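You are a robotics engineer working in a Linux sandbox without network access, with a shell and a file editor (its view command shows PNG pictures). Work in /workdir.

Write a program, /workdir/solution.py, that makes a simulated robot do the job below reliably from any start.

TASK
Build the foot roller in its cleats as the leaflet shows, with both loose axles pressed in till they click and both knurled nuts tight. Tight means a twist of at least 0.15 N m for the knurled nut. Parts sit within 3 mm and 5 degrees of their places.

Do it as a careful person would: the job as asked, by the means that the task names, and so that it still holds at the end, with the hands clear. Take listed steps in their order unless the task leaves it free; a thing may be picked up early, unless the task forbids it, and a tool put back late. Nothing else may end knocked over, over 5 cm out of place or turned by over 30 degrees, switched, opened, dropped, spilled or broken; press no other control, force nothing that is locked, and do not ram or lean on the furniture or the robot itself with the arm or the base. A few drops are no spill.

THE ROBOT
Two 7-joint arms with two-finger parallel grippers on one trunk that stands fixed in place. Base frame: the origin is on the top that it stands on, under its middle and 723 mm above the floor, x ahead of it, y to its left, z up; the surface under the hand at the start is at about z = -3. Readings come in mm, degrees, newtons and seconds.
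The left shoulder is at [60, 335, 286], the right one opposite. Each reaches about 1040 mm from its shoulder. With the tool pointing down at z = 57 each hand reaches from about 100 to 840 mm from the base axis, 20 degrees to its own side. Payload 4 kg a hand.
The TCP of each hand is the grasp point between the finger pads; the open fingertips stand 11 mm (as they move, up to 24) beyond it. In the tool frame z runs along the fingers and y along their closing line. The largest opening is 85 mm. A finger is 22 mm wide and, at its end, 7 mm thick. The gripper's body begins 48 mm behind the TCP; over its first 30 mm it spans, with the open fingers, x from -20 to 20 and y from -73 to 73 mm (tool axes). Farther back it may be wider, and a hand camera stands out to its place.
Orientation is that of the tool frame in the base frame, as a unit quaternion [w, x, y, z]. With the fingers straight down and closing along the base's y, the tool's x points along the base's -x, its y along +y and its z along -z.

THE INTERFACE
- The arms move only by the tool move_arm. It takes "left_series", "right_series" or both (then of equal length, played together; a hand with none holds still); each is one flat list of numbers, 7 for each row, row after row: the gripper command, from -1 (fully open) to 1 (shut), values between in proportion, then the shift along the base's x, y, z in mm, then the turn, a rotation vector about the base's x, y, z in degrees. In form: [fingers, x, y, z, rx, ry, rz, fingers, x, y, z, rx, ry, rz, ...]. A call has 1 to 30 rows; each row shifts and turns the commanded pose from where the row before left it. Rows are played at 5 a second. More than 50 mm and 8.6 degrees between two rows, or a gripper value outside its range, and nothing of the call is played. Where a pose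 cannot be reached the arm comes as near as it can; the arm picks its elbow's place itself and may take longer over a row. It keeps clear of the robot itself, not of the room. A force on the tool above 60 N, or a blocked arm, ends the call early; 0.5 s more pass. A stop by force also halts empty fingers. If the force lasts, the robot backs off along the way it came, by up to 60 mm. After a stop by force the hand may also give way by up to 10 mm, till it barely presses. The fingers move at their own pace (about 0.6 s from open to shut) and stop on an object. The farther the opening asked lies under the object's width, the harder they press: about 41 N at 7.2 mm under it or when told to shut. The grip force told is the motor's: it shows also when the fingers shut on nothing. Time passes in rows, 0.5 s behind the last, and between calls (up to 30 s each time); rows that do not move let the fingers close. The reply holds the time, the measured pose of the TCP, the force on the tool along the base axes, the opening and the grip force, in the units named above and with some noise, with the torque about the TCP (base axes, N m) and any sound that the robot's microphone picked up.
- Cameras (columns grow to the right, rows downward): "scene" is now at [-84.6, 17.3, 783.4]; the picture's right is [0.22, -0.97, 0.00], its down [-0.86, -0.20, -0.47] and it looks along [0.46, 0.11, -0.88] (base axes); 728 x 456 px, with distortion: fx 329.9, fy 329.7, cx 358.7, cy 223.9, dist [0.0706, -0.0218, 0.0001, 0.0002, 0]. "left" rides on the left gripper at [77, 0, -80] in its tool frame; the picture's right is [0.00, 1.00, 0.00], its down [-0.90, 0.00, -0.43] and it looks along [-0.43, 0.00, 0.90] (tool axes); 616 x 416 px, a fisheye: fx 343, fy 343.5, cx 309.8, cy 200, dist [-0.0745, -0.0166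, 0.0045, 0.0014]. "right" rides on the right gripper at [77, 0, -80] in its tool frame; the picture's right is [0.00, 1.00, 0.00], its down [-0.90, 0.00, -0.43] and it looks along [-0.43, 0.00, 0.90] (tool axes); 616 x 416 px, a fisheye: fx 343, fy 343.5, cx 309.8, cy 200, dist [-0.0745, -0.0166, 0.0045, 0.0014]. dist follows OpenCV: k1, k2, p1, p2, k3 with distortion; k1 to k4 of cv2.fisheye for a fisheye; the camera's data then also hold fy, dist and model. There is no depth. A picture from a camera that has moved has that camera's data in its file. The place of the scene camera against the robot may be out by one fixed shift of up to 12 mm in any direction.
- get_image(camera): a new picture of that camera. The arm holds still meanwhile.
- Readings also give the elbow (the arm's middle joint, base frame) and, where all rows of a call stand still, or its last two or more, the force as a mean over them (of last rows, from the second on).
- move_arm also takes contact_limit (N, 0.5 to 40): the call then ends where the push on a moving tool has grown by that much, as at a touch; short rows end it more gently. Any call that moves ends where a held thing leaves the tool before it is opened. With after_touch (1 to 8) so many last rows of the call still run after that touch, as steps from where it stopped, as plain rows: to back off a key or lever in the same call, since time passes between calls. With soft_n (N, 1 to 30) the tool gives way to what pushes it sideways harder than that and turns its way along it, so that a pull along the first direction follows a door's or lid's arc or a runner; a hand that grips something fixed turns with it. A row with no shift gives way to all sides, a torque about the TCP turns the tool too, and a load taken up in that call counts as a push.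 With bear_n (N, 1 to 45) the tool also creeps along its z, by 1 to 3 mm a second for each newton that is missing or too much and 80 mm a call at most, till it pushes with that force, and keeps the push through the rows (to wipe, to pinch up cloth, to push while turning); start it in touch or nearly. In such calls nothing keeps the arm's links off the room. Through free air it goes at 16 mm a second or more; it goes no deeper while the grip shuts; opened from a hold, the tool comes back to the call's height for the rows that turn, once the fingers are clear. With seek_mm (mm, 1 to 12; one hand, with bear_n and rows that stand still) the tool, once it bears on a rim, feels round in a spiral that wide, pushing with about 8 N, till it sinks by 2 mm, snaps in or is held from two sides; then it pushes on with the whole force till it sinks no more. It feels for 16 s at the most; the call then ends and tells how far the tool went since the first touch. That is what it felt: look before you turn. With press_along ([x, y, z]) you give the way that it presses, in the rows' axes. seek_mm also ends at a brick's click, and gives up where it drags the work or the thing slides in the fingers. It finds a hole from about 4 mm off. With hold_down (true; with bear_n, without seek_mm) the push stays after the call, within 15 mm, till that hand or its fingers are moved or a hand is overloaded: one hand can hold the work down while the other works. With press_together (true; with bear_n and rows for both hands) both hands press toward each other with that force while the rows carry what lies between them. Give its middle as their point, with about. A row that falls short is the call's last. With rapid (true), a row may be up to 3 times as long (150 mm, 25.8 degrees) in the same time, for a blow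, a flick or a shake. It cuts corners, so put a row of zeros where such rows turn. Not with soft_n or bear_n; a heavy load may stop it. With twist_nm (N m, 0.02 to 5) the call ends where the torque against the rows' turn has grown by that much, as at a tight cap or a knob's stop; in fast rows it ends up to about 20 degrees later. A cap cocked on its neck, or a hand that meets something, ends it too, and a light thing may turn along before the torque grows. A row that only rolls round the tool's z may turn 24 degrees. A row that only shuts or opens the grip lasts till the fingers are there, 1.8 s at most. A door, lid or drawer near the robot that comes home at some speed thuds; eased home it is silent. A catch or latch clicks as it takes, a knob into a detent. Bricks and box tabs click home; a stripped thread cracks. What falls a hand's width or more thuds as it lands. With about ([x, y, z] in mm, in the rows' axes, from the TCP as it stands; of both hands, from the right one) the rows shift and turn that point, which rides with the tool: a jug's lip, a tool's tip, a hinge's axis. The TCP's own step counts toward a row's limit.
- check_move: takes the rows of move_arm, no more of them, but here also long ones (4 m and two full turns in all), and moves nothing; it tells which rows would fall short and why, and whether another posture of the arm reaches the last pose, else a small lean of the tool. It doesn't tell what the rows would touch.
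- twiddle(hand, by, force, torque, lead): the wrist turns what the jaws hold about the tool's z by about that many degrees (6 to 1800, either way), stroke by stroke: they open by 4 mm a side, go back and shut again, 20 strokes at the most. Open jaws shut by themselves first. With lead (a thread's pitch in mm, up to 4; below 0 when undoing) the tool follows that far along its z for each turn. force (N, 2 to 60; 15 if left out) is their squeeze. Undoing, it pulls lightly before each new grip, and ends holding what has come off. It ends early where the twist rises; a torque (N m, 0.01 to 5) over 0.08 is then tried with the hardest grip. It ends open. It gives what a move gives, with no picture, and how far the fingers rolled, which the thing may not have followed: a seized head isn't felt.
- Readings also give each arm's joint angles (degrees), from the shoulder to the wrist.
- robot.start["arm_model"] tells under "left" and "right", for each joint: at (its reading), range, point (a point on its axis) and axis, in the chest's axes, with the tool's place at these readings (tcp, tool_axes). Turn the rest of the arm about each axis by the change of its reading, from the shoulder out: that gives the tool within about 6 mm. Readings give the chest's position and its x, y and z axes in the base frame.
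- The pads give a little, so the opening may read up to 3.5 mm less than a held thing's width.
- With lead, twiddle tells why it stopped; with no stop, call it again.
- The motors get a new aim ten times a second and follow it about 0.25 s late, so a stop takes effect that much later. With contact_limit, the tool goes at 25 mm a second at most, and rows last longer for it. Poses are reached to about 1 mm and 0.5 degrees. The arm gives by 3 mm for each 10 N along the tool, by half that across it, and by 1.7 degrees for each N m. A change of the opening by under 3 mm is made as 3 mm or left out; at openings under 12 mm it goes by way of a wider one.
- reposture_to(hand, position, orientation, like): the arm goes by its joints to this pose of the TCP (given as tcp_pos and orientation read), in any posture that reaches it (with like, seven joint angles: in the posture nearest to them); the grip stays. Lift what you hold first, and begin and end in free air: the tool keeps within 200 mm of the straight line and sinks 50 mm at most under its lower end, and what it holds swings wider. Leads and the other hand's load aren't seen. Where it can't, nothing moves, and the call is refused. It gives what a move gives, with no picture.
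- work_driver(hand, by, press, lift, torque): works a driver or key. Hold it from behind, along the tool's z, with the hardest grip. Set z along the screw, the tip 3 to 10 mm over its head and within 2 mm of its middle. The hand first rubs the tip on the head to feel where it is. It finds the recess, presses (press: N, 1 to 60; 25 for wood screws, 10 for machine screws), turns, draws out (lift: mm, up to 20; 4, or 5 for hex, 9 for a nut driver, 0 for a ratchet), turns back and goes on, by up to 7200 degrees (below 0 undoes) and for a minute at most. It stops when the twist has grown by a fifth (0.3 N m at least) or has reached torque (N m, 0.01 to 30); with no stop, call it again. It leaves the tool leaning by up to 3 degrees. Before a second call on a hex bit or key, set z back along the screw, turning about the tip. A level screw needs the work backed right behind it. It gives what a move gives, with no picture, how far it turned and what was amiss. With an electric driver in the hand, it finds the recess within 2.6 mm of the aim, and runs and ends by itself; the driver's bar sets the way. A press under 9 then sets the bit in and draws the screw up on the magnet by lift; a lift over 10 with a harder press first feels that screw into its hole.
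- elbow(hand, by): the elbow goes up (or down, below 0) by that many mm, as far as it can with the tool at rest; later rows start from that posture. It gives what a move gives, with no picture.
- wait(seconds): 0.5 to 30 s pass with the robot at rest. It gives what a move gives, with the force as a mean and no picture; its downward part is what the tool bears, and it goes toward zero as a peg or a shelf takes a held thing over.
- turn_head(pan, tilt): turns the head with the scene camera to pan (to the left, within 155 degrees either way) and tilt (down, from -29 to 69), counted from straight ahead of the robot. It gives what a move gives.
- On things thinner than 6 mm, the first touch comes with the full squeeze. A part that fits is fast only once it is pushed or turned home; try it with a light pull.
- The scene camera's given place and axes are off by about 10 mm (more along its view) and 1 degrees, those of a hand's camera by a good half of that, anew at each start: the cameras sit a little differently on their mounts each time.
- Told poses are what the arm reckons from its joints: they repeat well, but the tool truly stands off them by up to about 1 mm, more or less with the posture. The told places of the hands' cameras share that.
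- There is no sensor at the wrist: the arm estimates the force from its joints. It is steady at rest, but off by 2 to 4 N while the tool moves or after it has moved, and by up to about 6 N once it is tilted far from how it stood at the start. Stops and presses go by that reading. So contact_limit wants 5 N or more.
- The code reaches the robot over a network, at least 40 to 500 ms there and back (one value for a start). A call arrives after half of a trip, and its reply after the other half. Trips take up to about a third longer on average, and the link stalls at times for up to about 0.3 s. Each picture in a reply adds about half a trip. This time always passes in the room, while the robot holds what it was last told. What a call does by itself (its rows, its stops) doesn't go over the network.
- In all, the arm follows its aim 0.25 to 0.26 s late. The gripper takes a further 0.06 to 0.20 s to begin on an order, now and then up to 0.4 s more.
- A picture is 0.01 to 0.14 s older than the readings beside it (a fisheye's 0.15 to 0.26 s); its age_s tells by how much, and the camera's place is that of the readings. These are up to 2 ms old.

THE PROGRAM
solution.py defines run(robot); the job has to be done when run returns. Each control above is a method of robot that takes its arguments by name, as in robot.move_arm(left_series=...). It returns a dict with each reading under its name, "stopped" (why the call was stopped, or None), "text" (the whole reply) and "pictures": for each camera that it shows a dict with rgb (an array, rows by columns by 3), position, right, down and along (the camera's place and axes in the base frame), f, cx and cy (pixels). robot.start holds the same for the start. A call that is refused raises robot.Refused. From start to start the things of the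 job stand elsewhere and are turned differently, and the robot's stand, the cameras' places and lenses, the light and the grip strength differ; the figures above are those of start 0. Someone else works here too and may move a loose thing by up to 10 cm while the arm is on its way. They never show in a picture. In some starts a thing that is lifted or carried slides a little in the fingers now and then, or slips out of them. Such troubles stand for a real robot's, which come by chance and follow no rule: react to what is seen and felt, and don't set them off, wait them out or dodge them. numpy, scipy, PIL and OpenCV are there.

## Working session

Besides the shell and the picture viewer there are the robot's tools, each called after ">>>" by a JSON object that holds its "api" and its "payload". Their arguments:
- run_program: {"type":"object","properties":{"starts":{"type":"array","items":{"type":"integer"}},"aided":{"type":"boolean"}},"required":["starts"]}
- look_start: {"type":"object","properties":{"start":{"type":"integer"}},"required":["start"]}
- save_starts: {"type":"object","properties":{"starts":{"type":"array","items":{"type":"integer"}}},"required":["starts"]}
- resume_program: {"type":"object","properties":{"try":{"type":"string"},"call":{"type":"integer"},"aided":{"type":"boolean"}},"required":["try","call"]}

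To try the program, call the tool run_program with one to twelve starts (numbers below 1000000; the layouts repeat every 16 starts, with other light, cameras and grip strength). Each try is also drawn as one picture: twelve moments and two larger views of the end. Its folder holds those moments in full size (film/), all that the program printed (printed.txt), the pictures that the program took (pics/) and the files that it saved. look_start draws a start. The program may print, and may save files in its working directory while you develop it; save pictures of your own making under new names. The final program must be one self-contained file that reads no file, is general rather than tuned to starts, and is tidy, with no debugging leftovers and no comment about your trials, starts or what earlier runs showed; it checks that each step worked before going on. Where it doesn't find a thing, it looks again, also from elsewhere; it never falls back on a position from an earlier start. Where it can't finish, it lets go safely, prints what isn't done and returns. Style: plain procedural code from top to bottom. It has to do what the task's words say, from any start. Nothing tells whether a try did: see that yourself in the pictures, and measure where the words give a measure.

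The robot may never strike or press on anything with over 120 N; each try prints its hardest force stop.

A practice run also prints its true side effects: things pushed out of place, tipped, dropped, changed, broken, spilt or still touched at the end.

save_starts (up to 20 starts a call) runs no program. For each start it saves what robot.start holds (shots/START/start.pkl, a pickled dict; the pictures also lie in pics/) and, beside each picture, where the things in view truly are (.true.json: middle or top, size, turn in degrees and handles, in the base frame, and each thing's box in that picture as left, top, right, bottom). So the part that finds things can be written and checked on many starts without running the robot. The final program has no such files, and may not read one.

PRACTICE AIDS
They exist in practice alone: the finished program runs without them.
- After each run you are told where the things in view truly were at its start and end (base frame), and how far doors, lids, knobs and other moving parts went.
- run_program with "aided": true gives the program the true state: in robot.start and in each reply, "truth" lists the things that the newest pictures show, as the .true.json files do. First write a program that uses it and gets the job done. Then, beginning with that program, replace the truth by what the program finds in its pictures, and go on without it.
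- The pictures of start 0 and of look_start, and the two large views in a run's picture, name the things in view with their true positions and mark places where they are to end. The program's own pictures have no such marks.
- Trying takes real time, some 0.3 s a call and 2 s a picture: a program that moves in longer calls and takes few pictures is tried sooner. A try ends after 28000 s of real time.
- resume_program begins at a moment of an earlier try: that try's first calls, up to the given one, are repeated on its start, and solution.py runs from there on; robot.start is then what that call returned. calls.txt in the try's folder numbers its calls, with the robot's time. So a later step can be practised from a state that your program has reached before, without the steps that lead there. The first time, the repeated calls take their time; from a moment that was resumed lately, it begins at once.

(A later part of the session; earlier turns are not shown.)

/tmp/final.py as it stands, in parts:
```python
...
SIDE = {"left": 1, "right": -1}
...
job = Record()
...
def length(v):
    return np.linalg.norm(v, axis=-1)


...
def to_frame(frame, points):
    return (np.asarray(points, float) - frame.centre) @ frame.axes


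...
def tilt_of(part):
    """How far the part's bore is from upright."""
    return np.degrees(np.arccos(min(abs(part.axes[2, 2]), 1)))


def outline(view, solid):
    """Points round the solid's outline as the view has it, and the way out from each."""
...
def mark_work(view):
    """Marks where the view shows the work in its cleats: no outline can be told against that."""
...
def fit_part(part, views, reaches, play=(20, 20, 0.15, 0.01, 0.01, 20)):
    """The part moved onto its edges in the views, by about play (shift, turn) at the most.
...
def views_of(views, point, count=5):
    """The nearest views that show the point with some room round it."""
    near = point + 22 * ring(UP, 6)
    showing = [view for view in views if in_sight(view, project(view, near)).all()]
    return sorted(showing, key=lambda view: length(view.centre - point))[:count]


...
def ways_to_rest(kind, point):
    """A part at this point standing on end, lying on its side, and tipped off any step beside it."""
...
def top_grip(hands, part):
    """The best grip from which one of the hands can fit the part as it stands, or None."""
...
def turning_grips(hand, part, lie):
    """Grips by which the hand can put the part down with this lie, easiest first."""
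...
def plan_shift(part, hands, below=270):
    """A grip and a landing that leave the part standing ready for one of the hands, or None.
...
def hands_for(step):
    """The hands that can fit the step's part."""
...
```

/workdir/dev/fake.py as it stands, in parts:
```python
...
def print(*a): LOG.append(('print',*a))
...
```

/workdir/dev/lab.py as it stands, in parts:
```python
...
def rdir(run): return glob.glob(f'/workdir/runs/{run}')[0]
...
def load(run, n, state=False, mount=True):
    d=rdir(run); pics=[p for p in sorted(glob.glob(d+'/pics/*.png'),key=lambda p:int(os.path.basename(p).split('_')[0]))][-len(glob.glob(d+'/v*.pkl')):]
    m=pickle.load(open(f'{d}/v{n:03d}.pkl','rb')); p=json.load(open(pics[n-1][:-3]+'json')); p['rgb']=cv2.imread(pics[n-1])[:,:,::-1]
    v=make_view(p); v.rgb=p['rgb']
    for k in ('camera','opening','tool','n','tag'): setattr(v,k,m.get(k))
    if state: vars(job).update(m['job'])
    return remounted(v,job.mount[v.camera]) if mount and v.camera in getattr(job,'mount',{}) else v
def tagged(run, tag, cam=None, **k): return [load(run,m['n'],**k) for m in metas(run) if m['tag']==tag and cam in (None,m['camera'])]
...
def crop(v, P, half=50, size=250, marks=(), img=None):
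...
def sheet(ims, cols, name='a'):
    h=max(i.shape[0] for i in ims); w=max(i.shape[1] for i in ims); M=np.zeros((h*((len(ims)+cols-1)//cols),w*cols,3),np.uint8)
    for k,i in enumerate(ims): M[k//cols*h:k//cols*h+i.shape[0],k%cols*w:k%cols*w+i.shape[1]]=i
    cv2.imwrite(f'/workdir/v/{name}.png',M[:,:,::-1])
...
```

```bash
cd /workdir && sed -n '141,165p' runs/021_start7/log.txt | cut -c1-220; for r in 5 6 7 8 10 11 12 13 17 18 19 20; do echo "== $r"; grep "seen cheek\|poor" runs/021_start$r/log.txt | cut -c1-160; done; grep "seen nut" runs/021_start13/log.txt; cat dev/lab.py; cat dev/case.py
```

```text
[999 c456 v72]    hover left cheek [291.34 192.09  17.78] moved [ 0.08 -0.22  0.07] match 0.99 grow 0.11 grip -3.75 0.0 [ 0.    0.   16.56] 1.81
[1005 c459 v72]    held [ 0.23 -0.17 16.02] width 46.1 45.9 [2.5, 0.8, 1.4] 59.2
[1015 c464 v72]    shift cheek tilt 2.89 to [291.36 192.46  34.61] 0
[1016 c465 v72]    off the mark [-0.86 -0.12 -1.54] [-0.11  0.   -0.02]
[1019 c468 v73]    hover left cheek [291.64 191.9   17.75] moved [ 0.18 -0.42  0.07] match 0.98 grow 0.13 grip -3.77 0.0 [ 0.    0.   16.56] 1.78
[1025 c471 v73]    held [-0.26  0.06 17.35] width 46.1 45.9 [1.1, 1.2, 4.2] 59.5
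[1034 c476 v73]    shift cheek tilt 2.9 to [291.36 192.46  34.61] 0
[1037 c479 v74]    hover left cheek [291.89 191.58  17.73] moved [ 0.38 -0.58  0.07] match 0.99 grow 0.08 grip -3.75 0.0 [ 0.    0.   16.56] 1.76
[1044 c482 v74]    held [-0.51  0.02 16.77] width 46.1 45.9 [2.8, 0.7, 1.4] 59.4
[1071 c495 v75]    hover right cheek [292.13 191.23  18.24] moved [ 0.34 -0.87  0.02] match 0.99 grow -0.01 grip -3.8 0.19 [ 0.    0.   17.21] 1.27
[1077 c498 v75]    held [-0.11  0.36 17.6 ] width 46.4 45.9 [-0.4, -1.9, -1.3] 59.2
[1094 c504 v75]       ! {'stopped': 'stopped in row 12 (right hand): touch'}
[1094 c504 v75]    at [0.43 0.02 0.58] F [-0.7, 0.3, -0.2] T [-0.05, -0.02, -0.02] w 46.4 g 59.0 j7 -65.3
[1097 c506 v75] STEP 17 nut 78.0 124 real 1246
[1106 c511 v76]    hover right nut [ 448.41 -344.58    7.46] moved [ 0.79 -0.54 -0.  ] match 0.82 grow -0.02 grip -3.68 0.0 [ 0.    0.   20.42] 3.98
[1112 c514 v76]    held [ 0.14 -0.07 20.24] width 25.6 24.48 [0.1, -3.2, 1.8] 58.9
[1127 c518 v76]       ! {'stopped': 'stopped in row 13 (right hand): touch'}
[1127 c518 v76]    at [ 0.28 -0.17  7.58] F [-0.8, -0.7, 0.3] T [0.2, -0.11, 0.05] w 25.6 g 59.4 j7 143.3
[1132 c519 v76]    stroke 288.0 0.0 real 1384
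[1132 c519 v76]    at [ 0.18 -0.27  6.88] F [1.6, 0.7, 3.9] T [-0.17, 0.23, -0.03] w 25.6 g 59.4 j7 -102.1
[1146 c524 v76]    stroke 288.0 1.0 real 1508
[1146 c524 v76]    at [0.08 0.33 5.38] F [0.6, 0.4, -2.8] T [0.1, 0.0, -0.08] w 26.2 g 34.9 j7 -97.9
[1161 c529 v76]    stroke 288.0 2.0 real 1626
[1161 c529 v76]    at [ 0.08 -0.27  4.18] F [0.5, 0.3, 0.0] T [0.26, 0.06, -0.08] w 26.2 g 34.8 j7 -100.1
[1175 c534 v76]    stroke 288.0 3.0 real 1781
== 5
[137 c84 v24]    seen cheek [326.87 276.43  18.37] match 0.62 grow 0.01 hue  tilt 1.65  
== 6
[162 c87 v24]    seen cheek [306.21 115.56  19.78] match 0.59 grow 0.02 hue  tilt 1.74  
[686 c331 v52]    seen cheek [306.16 115.77  19.76] match 0.63 grow -0.01 hue  tilt 1.83  
== 7
[160 c83 v24]    seen cheek [283.79 171.8   17.65] match 0.56 grow 0.07 hue  tilt 0.53  
[528 c247 v46]    seen cheek [283.65 172.06  17.79] match 0.49 grow 0.11 hue  tilt 3.05  
[921 c415 v68]    seen cheek [283.67 171.96  17.73] match 0.51 grow 0.17 hue  tilt 2.91  
== 8
[138 c82 v24]    seen cheek [315.86 109.08  11.29] match 0.7 grow 0.11 hue  tilt 2.34  
== 10
[142 c85 v24]    poor grooved [ 350.08 -405.69   20.12] match 0.3 grow -0.43 tilt 26.0
[142 c85 v24]    seen cheek [369.89 163.62  19.22] match 0.63 grow -0.18 hue  tilt 2.14  
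[422 c226 v44]    seen cheek [370.02 163.47  19.27] match 0.59 grow -0.22 hue  tilt 0.57  
[755 c389 v66]    seen cheek [369.99 163.53  18.95] match 0.58 grow -0.15 hue  tilt 0.29  
[849 c443 v79]    seen cheek [369.95 163.64  18.77] match 0.74 grow 0.02 hue  tilt 1.07  
== 11
[157 c87 v24]    seen cheek [256.37 385.81  15.49] match 0.54 grow -0.11 hue  tilt 1.71  
[273 c150 v38]    seen cheek [256.53 385.95  15.32] match 0.53 grow -0.09 hue  tilt 1.76  
[550 c282 v56]    seen cheek [256.4  386.02  15.25] match 0.56 grow -0.07 hue  tilt 1.9  
[950 c464 v78]    seen cheek [256.52 385.91  15.14] match 0.55 grow -0.01 hue  tilt 2.0  
[1200 c584 v95]    seen cheek [256.53 385.99  15.31] match 0.56 grow -0.09 hue  tilt 1.33  
== 12
[154 c84 v24]    seen cheek [317.43 238.03  18.37] match 0.56 grow 0.09 hue  tilt 1.71  
[327 c172 v40]    seen cheek [317.43 238.19  18.32] match 0.54 grow 0.06 hue  tilt 3.04  
[844 c402 v67]    seen cheek [317.6  238.16  18.49] match 0.52 grow 0.06 hue  tilt 2.32  
== 13
[149 c87 v24]    seen cheek [380.46 481.61  20.94] match 0.68 grow 0.05 hue  tilt 0.3  
== 17
[127 c81 v24]    seen cheek [273.03 177.89  23.04] match 0.66 grow -0.19 hue  tilt 1.62  
== 18
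[132 c85 v24]    seen cheek [337.01 173.73  14.44] match 0.52 grow -0.14 hue  tilt 3.63  
[337 c201 v42]    seen cheek [337.15 173.98  14.78] match 0.51 grow -0.22 hue  tilt 4.79  
[637 c361 v64]    seen cheek [337.11 173.86  14.46] match 0.55 grow -0.09 hue  tilt 5.16  
[852 c478 v82]    seen cheek [337.24 173.8   14.42] match 0.52 grow -0.1 hue  tilt 4.71  
== 19
[135 c83 v24]    seen cheek [359.5  -13.    11.13] match 0.78 grow 0.04 hue  tilt 0.18  
== 20
[153 c87 v24]    seen cheek [323.74 229.31  11.82] match 0.57 grow 0.02 hue  tilt 2.57  
[771 c389 v57]    seen cheek [382.36 189.14  11.25] match 0.64 grow 0.23 hue  tilt 4.22  
[832 c428 v69]    seen cheek [382.28 189.4   11.83] match 0.7 grow 0.09 hue  tilt 1.99  
[149 c87 v24]    seen nut [527.14 -84.26  10.42] match 0.7 grow -0.56 hue 0.25 tilt 0.0 [-0.  0.  1.] [-0.98 -0.97 -0.84 -0.71 -0.67]
[149 c87 v24]    seen nut [160.77 626.9   14.89] match 0.67 grow 0.07 hue 0.25 tilt 26.0 [0.2  0.39 0.9 ] [-0.92 -0.81]
[973 c464 v58]    seen nut [161.13 626.7   15.73] match 0.62 grow -0.73 hue 0.24 tilt 36.0 [-0.09  0.58  0.81] [-0.73 -0.42 -0.57]
# offline access to the program's functions and to recorded tries
import glob, json, pickle, sys, os, time
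for f in sorted(glob.glob('/workdir/src/*.py')): exec(compile(open(f).read(), f, 'exec'))
np.set_printoptions(precision=2, suppress=True, linewidth=200)
_DEV=Record(n=0)
def say(*a): print(*[round(float(x), 2) if isinstance(x, (float, np.floating)) else x for x in a])
def rdir(run): return glob.glob(f'/workdir/runs/{run}')[0]
def metas(run): return [pickle.load(open(f,'rb')) for f in sorted(glob.glob(rdir(run)+'/v*.pkl'))]
def load(run, n, state=False, mount=True):
    d=rdir(run); pics=[p for p in sorted(glob.glob(d+'/pics/*.png'),key=lambda p:int(os.path.basename(p).split('_')[0]))][-len(glob.glob(d+'/v*.pkl')):]
    m=pickle.load(open(f'{d}/v{n:03d}.pkl','rb')); p=json.load(open(pics[n-1][:-3]+'json')); p['rgb']=cv2.imread(pics[n-1])[:,:,::-1]
    v=make_view(p); v.rgb=p['rgb']
    for k in ('camera','opening','tool','n','tag'): setattr(v,k,m.get(k))
    if state: vars(job).update(m['job'])
    return remounted(v,job.mount[v.camera]) if mount and v.camera in getattr(job,'mount',{}) else v
def tagged(run, tag, cam=None, **k): return [load(run,m['n'],**k) for m in metas(run) if m['tag']==tag and cam in (None,m['camera'])]
def truth(start):
    seen={}
    if not os.path.exists(f'/workdir/shots/{start}'): start%=16
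    for c in ('scene','left','right'):
        for t in json.load(open(f'/workdir/shots/{start}/pics/000_{c}.true.json'))['things']: seen[(t['name'],tuple(t['centre']))]=t
    return list(seen.values())
def crop(v, P, half=50, size=250, marks=(), img=None):
    c=project(v,P) if len(P)==3 else np.array(P,float); k=size/(2*half)
    M=np.array([[k,0,size/2-k*c[0]],[0,k,size/2-k*c[1]]]); im=cv2.warpAffine(np.ascontiguousarray(v.rgb if img is None else img),M,(size,size),flags=cv2.INTER_CUBIC)
    for pts,col in marks:
        pts=np.asarray(pts)
        if not pts.size: continue
        pts=project(v,pts) if pts.shape[-1]==3 else pts
        for q in pts.reshape(-1,2): cv2.circle(im,tuple(int(round(x*8)) for x in M@[*q,1]),7,col,-1,cv2.LINE_AA,3)
    cv2.putText(im,str(getattr(v,'n','')),(2,12),0,0.45,(255,255,0),1)
    return im
def sheet(ims, cols, name='a'):
    h=max(i.shape[0] for i in ims); w=max(i.shape[1] for i in ims); M=np.zeros((h*((len(ims)+cols-1)//cols),w*cols,3),np.uint8)
    for k,i in enumerate(ims): M[k//cols*h:k//cols*h+i.shape[0],k%cols*w:k%cols*w+i.shape[1]]=i
    cv2.imwrite(f'/workdir/v/{name}.png',M[:,:,::-1])
def plane(v,o,a,b,ra,rb,res,step=10):
    B,A=np.meshgrid(np.arange(rb[0],rb[1],res),np.arange(ra[0],ra[1],res),indexing='ij')
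    uv=project(v,np.array(o,float)+A[...,None]*np.array(a)+B[...,None]*np.array(b)).astype(np.float32)
    im=cv2.remap(np.ascontiguousarray(v.rgb),uv[...,0],uv[...,1],cv2.INTER_CUBIC); g=im.copy()
    for t in range(-2000,2000,step):
        c=(255,0,0) if t==0 else (0,255,255); x=int(round((t-ra[0])/res)); y=int(round((t-rb[0])/res))
        cv2.line(g,(x,0),(x,5000),c,1); cv2.line(g,(0,y),(5000,y),c,1)
    return cv2.addWeighted(im,0.65,g,0.35,0)
def side(v,o,ra,rb,res,step=10): return plane(v,o,unit(np.cross(UP,v.centre-np.array(o))),-UP,ra,rb,res,step)
RUNS=[os.path.basename(d) for d in sorted(glob.glob('/workdir/runs/018*')+glob.glob('/workdir/runs/020*'),key=lambda d:int(d.split('start')[1]))]
def first_state(run,k=0):
    f=sorted(glob.glob(rdir(run)+'/c*.pkl'),key=lambda f:int(f.split('/c')[-1][:-4]))[k]
    vars(job).clear(); vars(job).update(pickle.load(open(f,'rb'))); job.failed=[]
    job.now={h+'_joint angles':[12-SIDE[h]*job.mat.yaw,-3,0,55,0,70,0] for h in SIDE}
    for p in job.parts:
        if getattr(p,'opens',None) is not None and p.kind=='nut' and p.opens@p.axes[:,2]>0: flip(p)
def upgrade():
    for s in job.fixed+job.sockets+[job.leaflet]:
        if not hasattr(s,'kind'): s.kind=None
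    if job.fixed[2].kind!='cheek':
        job.fixed[:1]=[box(job.base.centre-job.base.half[2]*UP,job.mat.axes,size/2) for size in CLEATS*job.scale]+[job.base]
    for p in job.parts+job.fixed:
        if not hasattr(p,'identity'): p.identity=object()
    if not hasattr(job,'red_limit'): job.red_limit=0.04
_fs=first_state
def first_state(run,k=0): _fs(run,k); upgrade()
def surveys(run):
    "yields (tag, views, truth) with job set"
    M=metas(run); first_state(run); tags=[]
    for m in M:
        if m['tag'].startswith('survey') and m['tag'] not in tags: tags.append(m['tag'])
    bad=[int(x) for x in re.findall(r' v(\d+)\] TROUBLE (?:the nut does not take|the fluted does not go)',open(rdir(run)+'/log.txt').read())]
    for t in tags:
        last=[m for m in M if m['tag']==t][-1]
        if bad and last['n']>bad[0]: return
        if t!='survey': vars(job).update(last['job']); upgrade()
        T={}
        for m in M:
            if m['tag']==t:
                for x in m['truth'] or []: T[tuple(np.round(np.array(x['centre'])/4))]=x
        yield t,(lambda t=t:[load(run,m['n']) for m in M if m['tag']==t]),list(T.values())
import re
# case.py run:tag:x,y ... : crops of the part nearest to that place in the base cheek's frame
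exec(open('/workdir/dev/lab.py').read())
def say(*a): pass
ims=[]
for a in sys.argv[1:]:
    run,tag,xy=a.split(':'); run=[r for r in RUNS if r.endswith('start'+run)][0] if run.isdigit() else run
    for t,V,T in surveys(run):
        if t=='survey' or t==tag: V=V(); P=find_parts(V,job.mat.centre,job.mat.half+200)
        if t==tag: break
    c=from_frame(job.base,[*map(float,xy.split(',')),0]); p=min(P,key=lambda p:length(p.centre-c),default=None)
    if p is not None: print(a,p.kind,to_frame(job.base,p.centre),'in mat',np.abs(to_frame(job.mat,p.centre))[:2]-job.mat.half,round(p.match,2),round(tilt_of(p)),[(t['name'],to_frame(job.base,t['centre']).round(),t['tilt']) for t in T if length(t['centre']-c)<30])
    W=views_of(V,c); ims+=[crop(v,c,42,210,[(outline(v,p)[0],(0,255,255))] if p is not None else []) for v in W]+[np.zeros((210,210,3),np.uint8)]*(5-len(W))
sheet(ims,5)
```

```bash
cd /workdir && cat src/10_head.py; cat src/30_motion.py
```

```text
"""Builds the foot roller in its cleats, in the order of the leaflet.

Lengths are in mm and angles in degrees, in the base frame unless told otherwise.
"""
from itertools import islice
from types import SimpleNamespace as Record

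import cv2
import numpy as np
from scipy import ndimage
from scipy.optimize import least_squares
from scipy.spatial.transform import Rotation

UP = np.array([0.0, 0.0, 1.0])

# The robot.
SIDE = {"left": 1, "right": -1}
OTHER = {"left": "right", "right": "left"}
UPPER_ARM, FOREARM, HAND = 420.8, 314.3, 309.5
FULL_OPENING = 85.2
PALM = 47.0  # how far the gripper's body begins behind the TCP
GIVE = 0.5  # how far the arm's aim lies beyond the tool for each newton that it presses with
CAMERA_PLACE = np.array([77.0, 0.0, -80.0])  # in the tool frame

# The kit's proportions. The real sizes are these times job.scale, which is measured.
SIZES = {"fluted": (34, 27), "grooved": (35.4, 36), "nut": (25.6, 22), "axle": (12, 137),
         "cheek": (216, 48, 16)}
BORES = {"fluted": 14.5, "grooved": 14, "cheek": 13}
TAPERS = {"axle": (1.7, 5)}  # by how much the ends narrow, and over what length
ROW = np.array([-1.5, -0.5, 0.5, 1.5]) * 52  # the axles' places along a cheek
CLEATS = np.array([(152, 68, 20), (238, 40, 20)])  # boxes round the two pairs, half sunk in the mat
MAT_THICKNESS, HOLE_DEPTH, STUD_HEIGHT = 14, 12, 134
THREAD_PITCH = 1.25
STROKE = 288.0  # how far the wrist turns a nut in one grip, where it has room
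TIGHT = 0.25  # N m; well over what is asked for, since the arm only estimates the twist
ONE_WAY_UP = ("axle", "nut")
GRIP_DEPTH = {"axle": 65, "fluted": 17, "grooved": 19, "cheek": 12, "nut": 14}
LOOSE_HEIGHT = {"axle": 2, "nut": 7}  # over its place, before it is pressed or screwed home
OFF_MIDDLE = {"axle": (0, 40, -40), "cheek": (0, 45, -45, 70, -70, 92, -92)}  # where else to hold them
ATTEMPTS = 8  # at each step
CELL = 2.0  # the mesh of the maps that parts are sought in

# What the program has found out so far; run() fills it.
job = Record()


class Trouble(Exception):
    """A step did not work."""


# ------------------------------------------------------------------ geometry

def unit(v):
    v = np.asarray(v, float)
    return v / np.maximum(np.linalg.norm(v, axis=-1, keepdims=True), 1e-12)


def length(v):
    return np.linalg.norm(v, axis=-1)


def wrap(angle, period=360.0):
    return (angle + period / 2) % period - period / 2


def heading(v):
    return np.degrees(np.arctan2(v[1], v[0]))


def angle_between(a, b):
    return np.degrees(np.arccos(np.clip(unit(a) @ unit(b), -1, 1)))


def about_z(angle):
    c, s = np.cos(np.radians(angle)), np.sin(np.radians(angle))
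    return np.array([[c, -s, 0], [s, c, 0], [0, 0, 1]])


def about_y(angle):
    c, s = np.cos(np.radians(angle)), np.sin(np.radians(angle))
    return np.array([[c, 0, s], [0, 1, 0], [-s, 0, c]])


def turn_matrix(vector):
    return Rotation.from_rotvec(vector, degrees=True).as_matrix()


def turn_vector(matrix):
    return Rotation.from_matrix(matrix).as_rotvec(degrees=True)


def tool_axes(yaw, pitch=0.0):
    """Fingers down, then pitched about the closing line; pitch above 0 lowers the camera."""
    return about_z(yaw) @ about_y(180 - pitch)


def across(axis):
    """Two unit vectors square to the axis and to each other."""
    first = unit(np.cross(axis, np.eye(3)[np.argmin(np.abs(axis))]))
    return first, np.cross(axis, first)


def ring(axis, count):
    """Unit vectors spread evenly round the axis."""
    first, second = across(axis)
    angles = np.arange(count) * 2 * np.pi / count
    return np.outer(np.cos(angles), first) + np.outer(np.sin(angles), second)


def grid(xs, ys, z=0.0):
    x, y = np.meshgrid(xs, ys, indexing="ij")
    return np.stack([x, y, np.full(x.shape, float(z))], axis=-1)


def from_frame(frame, points):
    return frame.centre + np.asarray(points, float) @ frame.axes.T


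def to_frame(frame, points):
    return (np.asarray(points, float) - frame.centre) @ frame.axes


# ------------------------------------------------------------------ room to move

def box(centre, axes, half):
    return Record(centre=np.asarray(centre, float), axes=axes, half=np.asarray(half, float), kind=None)


def cylinder(centre, axis, radius, height):
    """Like a box, but half holds two numbers: the radius and half the height."""
    return box(centre, np.column_stack([*across(axis), axis]), [radius, height / 2])


def post(foot, radius, height):
    return cylinder(np.asarray(foot) + UP * height / 2, UP, radius, height)


def distance(solid, points):
    """How far the points lie outside a box or cylinder; below 0 inside it."""
    local = np.abs(to_frame(solid, points))
    if len(solid.half) == 2:
        local = np.stack([length(local[..., :2]), local[..., 2]], axis=-1)
    beyond = local - solid.half
    return length(np.maximum(beyond, 0)) + np.minimum(beyond.max(axis=-1), 0)


def gap(balls, solids):
    """The least room between balls (rows of x, y, z, radius) and solids."""
    return min((np.min(distance(s, balls[:, :3]) - balls[:, 3]) for s in solids), default=1e3)


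def fingertips(opening):
    """How far the fingertips stand beyond the TCP; they swing on links of 57 mm."""
    return np.sqrt(57**2 - (opening / 2 - 5.5) ** 2) - 32.7


def finger_balls(pose, opening):
    """Balls that fill out the fingers as they go from this opening to 14 mm less."""
    inner, tip = opening / 2, fingertips(max(opening - 14, 0))
    outline = [(inner + 3.5, tip - 3, 3.5, 8), (inner + 6.5, tip - 11, 6.5, 6),
               (inner + 6.5, tip - 20, 6.5, 6), (inner + 6.5, tip - 30, 6.5, 6),
               (inner + 8, tip - 46, 8, 8), (inner + 22, tip - 49, 9, 8),
               (inner / 2 + 46, -48, 10, 8), (64, -72, 10, 9), (25, -60, 14, 8)]
    balls = np.array([(x * wide, side * y, z, radius) for y, z, radius, wide in outline
                      for x in (-1, 0, 1) for side in (-1, 1)])
    return np.column_stack([from_frame(pose, balls[:, :3]), balls[:, 3]])


def body_balls(pose):
    """Balls that fill out the gripper's body, its camera and the wrist behind them."""
    balls = np.array([(0, 0, -72, 25), (0, 0, -105, 40), (0, 0, -140, 40), (-42, 0, -95, 21),
                      (-42, 0, -118, 21), (84, 0, -100, 23), (55, 0, -112, 12),
                      (60, 25, -155, 32), (60, -25, -155, 32), (0, 0, -185, 44),
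                      (0, 0, -230, 44), (0, 0, -270, 48)], float)
    return np.column_stack([from_frame(pose, balls[:, :3]), balls[:, 3]])


def part_balls(part):
    """Balls that fill out a part."""
    if part.kind == "cheek":
        radius = part.half[2]
        local = grid(np.linspace(-1, 1, 16), [-1, 0, 1]).reshape(-1, 3) * (part.half - radius)
    else:
        radius = 5.0
        local = np.vstack([(part.half[0] - radius) * ring(UP, 8) + level * (part.half[1] - radius) * UP
                           for level in np.linspace(-1, 1, 2 + int(part.half[1] / 7))])
    return np.column_stack([from_frame(part, local), np.full(len(local), radius)])


def carried(pose, held):
    """The part that is held so in the tool frame, in the base frame."""
    return Record(**{**vars(held), "centre": from_frame(pose, held.centre), "axes": pose.axes @ held.axes})


def in_hand(pose, part):
    """The part in the tool frame."""
    return Record(**{**vars(part), "centre": to_frame(pose, part.centre), "axes": pose.axes.T @ part.axes})


def shoulder(hand):
    return np.array([60.0, 330.0 * SIDE[hand], 285.8])


def arm_pose(hand, joints):
    """The tool's pose at these joint angles, with balls that fill out upper arm and forearm."""
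    side = SIDE[hand]
    axes = about_z(-side * joints[0]) @ about_y(joints[1])
    elbow = shoulder(hand) + UPPER_ARM * axes[:, 2]
    axes = axes @ about_z(side * joints[2]) @ about_y(joints[3])
    wrist = elbow + FOREARM * axes[:, 2]
    axes = axes @ about_z(side * joints[4]) @ about_y(joints[5]) @ about_z(side * joints[6] + 180)
    line = np.vstack([np.linspace(shoulder(hand), elbow, 8)[2:], np.linspace(elbow, wrist, 6)])
    return Record(centre=wrist + HAND * axes[:, 2], axes=axes,
                  balls=np.column_stack([line, np.full(len(line), 56.0)]))


def posture(hand, pose):
    """Joint angles that reach the pose with the elbow on top, clear of their limits, or None."""
    reach = pose.centre - HAND * pose.axes[:, 2] - shoulder(hand)
    cosine = (reach @ reach - UPPER_ARM**2 - FOREARM**2) / (2 * UPPER_ARM * FOREARM)
    bend = np.degrees(np.arccos(np.clip(cosine, -1, 1)))
    if not 18 < bend < 141 or length(reach[:2]) < 110 or abs(heading(reach)) > 110:
        return None
    lean = angle_between(reach, UP) - heading([UPPER_ARM + FOREARM * cosine,
                                               FOREARM * np.sqrt(1 - cosine**2)])
    rest = (about_z(heading(reach)) @ about_y(lean + bend)).T @ pose.axes @ about_z(180)
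    swivel = wrap(heading(rest[:, 2]), 180)
    rest = about_z(-swivel) @ rest
    nod = heading([rest[2, 2], rest[0, 2]])
    roll = heading((about_y(-nod) @ rest)[:, 0])
    if abs(nod) > 112 or abs(roll) > 165 or (abs(nod) < 14 and abs(swivel) > 12):
        return None
    side = SIDE[hand]
    return np.array([-side * heading(reach), lean, 0, bend, side * swivel, nod, side * roll])


def surroundings(hand):
    """The walls round the table, the leaflet, the head's stand and the other arm."""
    mat = job.mat
    deep, wide = mat.half
    solids = [box(from_frame(mat, [0, side * (wide + 305), 0]), mat.axes, [2000, 100, 2000])
              for side in (-1, 1)]
    solids.append(box(from_frame(mat, [deep + 310, 0, 0]), mat.axes, [100, 2000, 2000]))
    solids += [job.leaflet, post([15, 0, 0], 70, 300), post([-110, 0, 0], 110, 850),
               post(shoulder(OTHER[hand]) * [1, 1, 0], 52, 400)]
    other = arm_pose(OTHER[hand], joints_of(OTHER[hand]))
    line = [*other.balls[[0, 5, 11], :3], other.centre + 25 * other.axes[:, 2]]
    for start, end, radius in zip(line, line[1:], (56, 56, 90)):
        solids.append(cylinder((start + end) / 2, unit(end - start), radius, length(end - start) + 50))
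    return solids


def arm_room(hand, joints, around):
    """The least room that arm and gripper's body have to the surroundings."""
    pose = arm_pose(hand, joints)
    body = body_balls(pose)
    return min(gap(np.vstack([pose.balls, body]), around),
               gap(body, [post(shoulder(hand) * [1, 1, 0], 52, 340)]))


def hand_room(hand, pose, opening, solids):
    """The least room that the gripper, and what it carries, has to the solids."""
    balls = [finger_balls(pose, opening), body_balls(pose)]
    if job.held[hand] is not None:
        balls.append(part_balls(carried(pose, job.held[hand])))
    return gap(np.vstack(balls), solids)


def mat_solid():
    return box(job.mat.centre - 50 * UP, job.mat.axes, [*job.mat.half, 50])


def others_than(part):
    return [other for other in job.parts if other.identity is not part.identity]


def obstacles(but=None):
    """The table, the mat and all that stands on them."""
    solids = [box([400, 0, job.table - 100], np.eye(3), [3000, 3000, 100]), mat_solid(), job.leaflet]
    solids += [post(shoulder(hand) * [1, 1, 0], 50, 340) for hand in SIDE]
    return solids + job.fixed + job.sockets + (job.parts if but is None else others_than(but))


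# ------------------------------------------------------------------ moving

def tool(hand):
    w, x, y, z = job.now[hand + "_orientation"]
    return Record(centre=np.array(job.now[hand + "_tcp_pos"], float),
                  axes=Rotation.from_quat([x, y, z, w]).as_matrix())


def joints_of(hand):
    return np.array(job.now[hand + "_joint angles"], float)


def width(hand):
    return job.now[hand + "_grip_width"]


def shifted(pose, by):
    return Record(centre=pose.centre + by, axes=pose.axes)


def turned(pose, angle):
    return Record(centre=pose.centre, axes=about_z(angle) @ pose.axes)


def at_height(pose, z):
    return shifted(pose, UP * (z - pose.centre[2]))


def note(reply):
    job.now = reply
    job.heard += str(reply.get("heard") or "")
    if "left the tool" in (reply["stopped"] or ""):
        job.held = dict.fromkeys(SIDE)
    log(reply)  # DEV
    return reply


def play(hand, rows, **options):
    """Plays rows of shift and turn with the present grip. Returns why it stopped early, or None."""
    grip = 1 - 2 * job.opening[hand] / FULL_OPENING
    for first in range(0, len(rows), 30):
        series = [float(number) for row in rows[first:first + 30] for number in (grip, *row)]
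        stopped = note(job.robot.move_arm(**{hand + "_series": series}, **options))["stopped"]
        if stopped:
            return stopped
    return None


def move(hand, goal, step=45.0, rest=0, **options):
    """Goes straight to the goal, easing in and out. Returns why it stopped early, or None."""
    start = job.aim[hand]
    way = np.concatenate([goal.centre - start.centre, turn_vector(goal.axes @ start.axes.T)])
    need = max(length(way[:3]) / step, length(way[3:]) / 8.0)
    shares = np.ones(max(int(np.ceil(need)), 1))
    if need > 0.4 and step > 10:
        shares = np.array([0.4, *np.ones(max(int(np.ceil(need - 1.2)), 0)), 0.6, 0.2])
    stopped = play(hand, np.outer([*shares / shares.sum(), *[0] * rest], way), **options)
    if stopped and "contact_limit" in options:
        job.aim[hand] = shifted(goal, unit(way[:3]) * (unit(way[:3]) @ (tool(hand).centre - goal.centre)))
    else:
        job.aim[hand] = tool(hand) if stopped else goal
    return stopped


def press(hand, force, rows, **options):
    """Presses straight down with this force for so many rows, and eases off again."""
    stopped = move(hand, job.aim[hand], rest=rows, bear_n=force, **options)
    if not stopped:
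        job.aim[hand] = shifted(tool(hand), -GIVE * job.now[hand + "_wrist_force"][2] * UP)
        move(hand, tool(hand), 8)


def go(hand, goal):
    """A straight move through free air, made good once if it ends off the mark."""
    for tolerance in (1.6, 6):
        stopped = move(hand, goal)
        if stopped:
            raise Trouble(f"the {hand} hand was stopped ({stopped})")
        here = tool(hand)
        if max(length(here.centre - goal.centre), 2 * length(turn_vector(here.axes.T @ goal.axes))) < tolerance:
            return
        say("   off the mark", here.centre - goal.centre, turn_vector(here.axes.T @ goal.axes))  # DEV
        job.aim[hand] = here
    raise Trouble(f"the {hand} hand does not get where it was sent")


def set_fingers(hand, opening):
    job.opening[hand] = min(opening, FULL_OPENING)
    move(hand, job.aim[hand], rest=1)
    return width(hand)


def swing(hand, goal, joints):
    """Goes by the joints to the goal, in the given posture. False if the robot refuses.

    The robot keeps to short ways and tilts a load only so far at a time, so it goes in stages.
    """
    way = np.linspace(joints_of(hand), joints, 25)
    stages, last = [], tool(hand)
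    for between in way[1:-2]:
        pose = arm_pose(hand, between)
        if (length(pose.centre - last.centre) > 400
                or (job.held[hand] is not None and angle_between(pose.axes[2], last.axes[2]) > 42)):
            stages.append((pose, between))
            last = pose
    for pose, like in [*stages, (goal, joints)]:
        x, y, z, w = Rotation.from_matrix(pose.axes).as_quat().tolist()
        try:
            stopped = note(job.robot.reposture_to(hand=hand, position=pose.centre.tolist(),
                                                  orientation=[w, x, y, z], like=like.tolist()))["stopped"]
        except job.robot.Refused:
            say("   refused", hand, joints_of(hand), like)  # DEV
            return False
        job.aim[hand] = tool(hand) if stopped else pose
        if stopped:
            raise Trouble(f"the {hand} arm was stopped ({stopped})")
    return True


def swing_is_clear(hand, start, end):
    """Whether arm, hand and load keep their distance between two postures, or gain it from the start."""
    around, first = surroundings(hand), arm_pose(hand, start)
    solids = obstacles() + around
    least = min(5, arm_room(hand, start, around) - 1)
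    cramped = min(8, hand_room(hand, first, width(hand), solids) - 1)
    lowest = min(first.centre[2], arm_pose(hand, end).centre[2]) - 40
    count = int(np.abs(end - start) @ [1, 1, 1, 1, 0.5, 0.5, 0.3] / 3) + 4
    for share in np.sin(np.linspace(0, np.pi / 2, count)[1:]) ** 2:
        joints = start + share * (end - start)
        pose, margin = arm_pose(hand, joints), min(8 + 15 * np.sin(np.pi * share), cramped + 60 * share)
        if (pose.centre[2] < lowest or arm_room(hand, joints, around) < least
                or hand_room(hand, pose, width(hand), solids) < margin):
            return False
    return True


def line_is_clear(hand, start, end, margin, elbow_room=5):
    """Whether the arm can follow a straight line, with this much room round hand and load."""
    around, solids = surroundings(hand), obstacles()
    shift, turn = end.centre - start.centre, turn_vector(end.axes @ start.axes.T)
    before = None
    for share in np.linspace(0, 1, int(length(shift) / 18 + length(turn) / 8) + 2)[1:]:
        pose = Record(centre=start.centre + share * shift, axes=turn_matrix(share * turn) @ start.axes)
        joints = posture(hand, pose)
        if (joints is None or (before is not None and np.abs(joints - before).max() > 45)
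                or arm_room(hand, joints, around) < elbow_room
                or hand_room(hand, pose, width(hand), solids + around) < margin):
            return False
        before = joints
    return True


def stations(hand):
    """Postures that an arm may pass through. In the last it is out of the other's way."""
    side = SIDE[hand]
    roll = np.clip(joints_of(hand)[6], -120, 120)
    return [np.array([inward - side * job.mat.yaw, lean, 0, bend, 0, nod, roll])
            for inward, lean, bend, nod in ((20, 0, 103, 77), (45, 8, 92, 80), (15, -2, 88, 94),
                                            (20, -5, 130, 0), (12, -3, 55, 70))]


def swing_to(hand, goal, joints):
    """Swings to the goal, if need be by way of stations and raised postures. False if no way is clear."""
    start = joints_of(hand)
    spare = [np.array([*station[:6], roll]) for station in stations(hand)
             for roll in (start[6] / 2 + joints[6] / 2, start[6], joints[6])]
    spare += [end + [0, -lean, 0, bend, 0, 0, 0] for end in (start, joints)
              for lean, bend in ((25, 0), (50, -30), (12, 0), (12, 10), (8, -10))
              if 10 < end[3] + bend < 143 and end[1] - lean > -20]
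    routes = [[start]]
    for route in routes:
        if swing_is_clear(hand, route[-1], joints):
            return all(swing(hand, arm_pose(hand, via), via) for via in route[1:]) and swing(hand, goal, joints)
        clear = [swing_is_clear(hand, route[-1], via) for via in spare]
        routes += [route + [via] for via, is_clear in zip(spare, clear) if is_clear]
        spare = [via for via, is_clear in zip(spare, clear) if not is_clear]
    return False


def rise(hand, z):
    """Lifts the hand straight up toward the height z, as far as it can go."""
    start = job.aim[hand]
    for height in np.arange(z, start.centre[2] + 10, -30):
        if line_is_clear(hand, start, at_height(start, height), -2):
            return go(hand, at_height(start, height))


def park(hand):
    """Puts the arm up out of the other's way."""
    if job.parked[hand]:
        return
    joints = stations(hand)[-1]
    if not swing_to(hand, arm_pose(hand, joints), joints):
        rise(hand, 360)
        if not swing_to(hand, arm_pose(hand, joints), joints):
            raise Trouble(f"the {hand} arm has no clear way up")
    job.parked[hand] = True


def reaches(hand, pose):
    """Whether the arm can hold the tool at this pose, once the other arm is out of the way."""
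    joints = posture(hand, pose)
    if joints is None:
        return False
    return arm_room(hand, joints, surroundings(hand)[:-3] + [post(shoulder(OTHER[hand]), 60, 470)]) > 10


def can_stand(hand, pose, opening, margin=10):
    return reaches(hand, pose) and hand_room(hand, pose, opening, obstacles()) > margin


def travel(hand, goal):
    """Takes the hand through free air to the goal, over what is in the way.

    It goes straight only where the elbow, which then picks its own place, has room to spare.
    """
    park(OTHER[hand])
    job.parked[hand] = False
    joints = posture(hand, goal)
    if joints is None:
        raise Trouble(f"the {hand} hand cannot reach there")
    start, now = job.aim[hand], joints_of(hand)
    if (np.abs(joints - now)[[1, 3, 4, 5, 6]].max() < 35 and abs(now[2]) < 10
            and length(goal.centre - start.centre) < 220 and line_is_clear(hand, start, goal, 9, 50)):
        return go(hand, goal)
    for height in (0, 280, 400):
        rise(hand, height)
        over = at_height(goal, max(height, goal.centre[2]))
        while over.centre[2] > goal.centre[2] and not (posture(hand, over) is not None
                                                       and line_is_clear(hand, over, goal, 4)):
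            over = at_height(goal, max(over.centre[2] - 30, goal.centre[2]))
        if swing_to(hand, over, posture(hand, over)):
            return go(hand, goal) if over.centre[2] > goal.centre[2] else None
    raise Trouble(f"the {hand} hand has no clear way there")


def look(camera):
    """A new picture, with a hand camera's pose set right once its mount is known."""
    view = make_view(job.robot.get_image(camera=camera)["pictures"][camera])
    view.camera = camera
    if camera in SIDE:
        view.opening = width(camera)
        view.tool = tool(camera)
    keep(view)  # DEV
    return remounted(view, job.mount[camera]) if camera in job.mount else view


def remounted(view, mount):
    """The view with its camera shifted (mount[:3]) and turned (mount[3:]) in its own axes."""
    return Record(**{**vars(view), "centre": from_frame(view, mount[:3]),
                     "axes": view.axes @ turn_matrix(mount[3:])})


def camera_pose(place, yaw, pitch):
    """The tool's pose that has the hand camera at this place."""
    axes = tool_axes(yaw, pitch)
    return Record(centre=place - axes @ CAMERA_PLACE, axes=axes)


def look_from(hand, poses):
    """A picture from the first of the poses that the hand can get to, or None."""
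    for pose in poses:
        if can_stand(hand, pose, width(hand), 15):
            try:
                travel(hand, pose)
            except Trouble:
                continue
            move(hand, pose)
            return look(hand)
    return None
```

```bash
cd /workdir && cp -r src dev/src_021 && cat > dev/t_none.py <<'E'
exec(open('/workdir/dev/lab.py').read())
def at(run,c):
    vars(job).clear(); vars(job).update(pickle.load(open(f'{rdir(run)}/c{c}.pkl','rb'))); job.failed=[]
    job.now={h+'_joint angles':[12-SIDE[h]*job.mat.yaw,-3,0,55,0,70,0] for h in SIDE}
if __name__=='__main__':
  for run,c in (('021_start7',376),('021_start7',588),('021_start7',627),('021_start12',363),('021_start13',425),('021_start18',439),('021_start20',389)):
    at(run,c); step=job.steps[0]; hands=hands_for(step)
    print(run,c,step.kind,hands,'scale',job.scale)
    for p in job.parts:
        if p.kind==step.kind:
            t=time.time()
            print('  ',p.centre,'in mat',np.abs(to_frame(job.mat,p.centre))[:2]-job.mat.half,'z',p.centre[2]-job.mat.centre[2],p.half,'tilt',round(tilt_of(p),1),p.axes[2],'top',bool(top_grip(hands,p)),'shift',bool(plan_shift(p,hands)),round(time.time()-t,1))
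            print('     grips',{(h,l):len(list(islice(turning_grips(h,p,l),4))) for h in SIDE for l in (0,90,180)})
E
python3 dev/t_none.py
```

```text
021_start7 376 cheek ['left', 'right'] scale 0.9562233155470504
   [283.65 172.06  17.79] in mat [-123.61 -262.2 ] z 7.3950361891166345 [103.27  22.95   7.65] tilt 3.1 [-0.01 -0.05  1.  ] top False shift False 1.4
     grips {('left', 0): 4, ('left', 90): 4, ('left', 180): 4, ('right', 0): 4, ('right', 90): 4, ('right', 180): 4}
021_start7 588 nut ['left', 'right'] scale 0.9562233155470504
   [450.9  425.37  13.13] in mat [-30.66   1.33] z 2.740788187968205 [12.24 10.52] tilt 56.0 [ 0.83 -0.03  0.56] top False shift False 3.1
     grips {('left', 0): 0, ('left', 90): 0, ('left', 180): 0, ('right', 0): 0, ('right', 90): 0, ('right', 180): 0}
021_start7 627 nut ['left', 'right'] scale 0.9562233155470504
   [450.68 425.27  13.15] in mat [-30.88   1.22] z 2.75962832098236 [12.24 10.52] tilt 56.0 [ 0.83 -0.03  0.56] top False shift False 3.1
     grips {('left', 0): 0, ('left', 90): 0, ('left', 180): 0, ('right', 0): 0, ('right', 90): 0, ('right', 180): 0}
021_start12 363 cheek ['left', 'right'] scale 0.936667045453675
   [317.43 238.19  18.32] in mat [-120.54 -256.78] z 7.377746495661601 [101.16  22.48   7.49] tilt 3.0 [-0.   -0.05  1.  ] top False shift False 1.7
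     grips {('left', 0): 4, ('left', 90): 4, ('left', 180): 4, ('right', 0): 4, ('right', 90): 4, ('right', 180): 4}
021_start13 425 nut ['left', 'right'] scale 0.9711116125416417
   [160.77 626.9   14.89] in mat [ 0.96 15.07] z 1.4499829937899396 [12.43 10.68] tilt 26.0 [-0.38 -0.22  0.9 ] top False shift False 1.2
     grips {('left', 0): 0, ('left', 90): 0, ('left', 180): 0, ('right', 0): 0, ('right', 90): 0, ('right', 180): 0}
021_start18 439 cheek ['left', 'right'] scale 0.9957378289781219
   [337.11 173.86  14.46] in mat [-128.4  -273.08] z 8.593939648311768 [107.54  23.9    7.97] tilt 5.2 [-0.   -0.09  1.  ] top False shift False 2.0
     grips {('left', 0): 4, ('left', 90): 4, ('left', 180): 4, ('right', 0): 4, ('right', 90): 4, ('right', 180): 4}
021_start20 389 cheek ['left', 'right'] scale 0.9355226780254071
   [382.36 189.14  11.25] in mat [-114.17 -287.94] z 7.312167453317967 [101.04  22.45   7.48] tilt 4.2 [-0.01 -0.07  1.  ] top False shift False 3.4
     grips {('left', 0): 4, ('left', 90): 4, ('left', 180): 4, ('right', 0): 4, ('right', 90): 4, ('right', 180): 4}
```

```bash
cd /workdir && cat > dev/t_nut2.py <<'E'
exec(open('/workdir/dev/t_none.py').read().split("if __name__")[0])
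ims=[]
for run,c,tag,P in (('021_start7',588,'survey376',[450.9,425.4,13]),('021_start13',425,'survey',[160.8,626.9,15])):
    at(run,c); V=[mark_work(v) for v in tagged(run,tag)]
    nut=min(job.parts,key=lambda p:length(p.centre-P))
    W=views_of(V,nut.centre)
    for start in (nut.centre,nut.centre-[0,4,0]):
      for p in ways_to_rest('nut',start):
        f=fit_part(p,W,(8,5,3,2)); print(run,f.centre,f.axes[:,2],round(f.match,2),round(getattr(f,'grow',0),2))
      print()
    ims+=[crop(v,nut.centre,30,240,[(outline(v,nut)[0],(0,255,255))]) for v in W]+[np.zeros((240,240,3),np.uint8)]*(5-len(W))
    ims+=[crop(v,nut.centre,30,240) for v in W]+[np.zeros((240,240,3),np.uint8)]*(5-len(W))
sheet(ims,5)
E
python3 dev/t_nut2.py
```

```text
021_start7 [450.69 419.19  20.86] [-0. -0.  1.] 0.53 -0.5
021_start7 [450.54 417.98  22.5 ] [ 0.07  1.   -0.  ] 0.42 -0.93
021_start7 [450.66 417.97  22.54] [-0.31  0.95  0.  ] 0.42 -0.99
021_start7 [450.48 418.06  22.51] [-0.8   0.61 -0.  ] 0.41 -0.66
021_start7 [450.75 418.07  22.49] [-0.98  0.21 -0.  ] 0.31 -0.3
021_start7 [450.27 418.18  22.52] [-0.95 -0.32 -0.  ] 0.35 -0.77
021_start7 [450.07 418.26  22.52] [-0.46 -0.89 -0.  ] 0.4 -0.93
021_start7 [450.32 419.88   7.57] [0. 0. 1.] 0.47 0.39
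021_start7 [450.68 422.8    9.35] [0.09 1.   0.  ] 0.39 0.01
021_start7 [450.93 423.49   9.33] [0.01 1.   0.  ] 0.38 -0.17
021_start7 [451.   423.85   9.31] [-0.95  0.31 -0.  ] 0.23 -0.02
021_start7 [451.17 424.16   9.3 ] [-0.99  0.12 -0.  ] 0.3 0.14
021_start7 [451.21 425.53   9.3 ] [-0.99 -0.16  0.  ] 0.37 -0.13
021_start7 [450.49 423.04   9.35] [-0.21 -0.98 -0.  ] 0.36 -0.04
021_start7 [451.22 424.83  11.96] [-0.01  0.44  0.9 ] 0.36 -0.34
021_start7 [451.11 424.19  12.86] [0.07 0.58 0.81] 0.38 -0.3
021_start7 [450.91 423.3   13.2 ] [0.05 0.72 0.69] 0.44 -0.15
021_start7 [450.92 425.39  13.14] [-0.05 -0.83  0.56] 0.58 0.18

021_start7 [450.7  419.19  20.86] [-0.  0.  1.] 0.53 -0.51
021_start7 [450.54 417.99  22.5 ] [ 0.07  1.   -0.  ] 0.42 -0.93
021_start7 [450.61 417.98  22.53] [-0.25  0.97 -0.  ] 0.44 -0.97
021_start7 [450.52 418.08  22.51] [-0.8  0.6 -0. ] 0.38 -0.65
021_start7 [450.46 418.03  22.52] [-1.    0.04  0.  ] 0.33 -0.05
021_start7 [450.25 418.2   22.51] [-0.94 -0.35 -0.  ] 0.38 -0.81
021_start7 [450.07 418.29  22.52] [-0.45 -0.9  -0.  ] 0.4 -0.95
021_start7 [450.32 419.81   7.56] [0. 0. 1.] 0.5 0.37
021_start7 [450.64 422.71   9.34] [0.08 1.   0.  ] 0.39 -0.0
021_start7 [450.94 423.33   9.33] [0. 1. 0.] 0.37 -0.18
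021_start7 [450.77 423.01   9.31] [-0.96  0.29 -0.  ] 0.27 0.01
021_start7 [450.82 421.99   9.29] [-1.    0.06  0.  ] 0.28 0.3
021_start7 [451.4  424.9    9.31] [-0.96 -0.28  0.  ] 0.34 -0.52
021_start7 [450.5  423.02   9.35] [-0.2  -0.98 -0.  ] 0.36 -0.05
021_start7 [451.29 424.79  11.97] [-0.04  0.44  0.9 ] 0.36 -0.38
021_start7 [451.11 424.15  12.86] [0.07 0.58 0.81] 0.38 -0.32
021_start7 [450.9  423.24  13.2 ] [0.05 0.72 0.69] 0.44 -0.15
021_start7 [450.91 425.36  13.14] [-0.04 -0.83  0.56] 0.59 0.19

021_start13 [158.25 627.05  10.53] [-0.  0.  1.] 0.21 -0.04
021_start13 [159.11 627.27  12.28] [0.21 0.98 0.  ] 0.3 0.22
021_start13 [158.71 626.95  12.28] [-0.7   0.72 -0.  ] 0.49 -0.12
021_start13 [158.74 626.93  12.28] [-0.76  0.65 -0.  ] 0.48 -0.19
021_start13 [158.95 627.01  12.28] [-0.95  0.31 -0.  ] 0.36 -0.5
021_start13 [158.73 627.11  12.27] [-0.74 -0.67  0.  ] 0.32 -0.53
021_start13 [158.84 627.08  12.28] [-0.56 -0.83  0.  ] 0.29 -0.22
021_start13 [160.77 626.89  14.89] [0.2  0.39 0.9 ] 0.67 0.07
021_start13 [161.01 627.03  15.79] [-0.03  0.59  0.81] 0.67 -0.56
021_start13 [161.23 627.19  16.19] [-0.14  0.71  0.69] 0.64 -0.52
021_start13 [161.14 627.26  16.11] [ 0.72 -0.42  0.56] 0.55 -0.27

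021_start13 [158.24 627.07  10.53] [ 0. -0.  1.] 0.19 0.13
021_start13 [158.94 627.25  12.28] [0.27 0.96 0.  ] 0.32 0.08
021_start13 [158.74 626.94  12.28] [-0.7   0.72 -0.  ] 0.51 -0.11
021_start13 [158.73 626.95  12.28] [-0.75  0.66 -0.  ] 0.48 -0.19
021_start13 [158.98 626.98  12.28] [-0.95  0.3  -0.  ] 0.4 -0.51
021_start13 [158.78 627.07  12.28] [-0.75 -0.67  0.  ] 0.32 -0.53
021_start13 [158.9  627.08  12.28] [-0.54 -0.84  0.  ] 0.28 -0.22
021_start13 [160.71 626.91  14.89] [0.17 0.4  0.9 ] 0.61 -0.04
021_start13 [161.01 627.05  15.79] [-0.09  0.58  0.81] 0.66 -0.62
021_start13 [161.23 627.2   16.2 ] [-0.2   0.69  0.69] 0.55 -0.46
021_start13 [161.2  627.33  16.11] [ 0.73 -0.39  0.56] 0.46 -0.19
```

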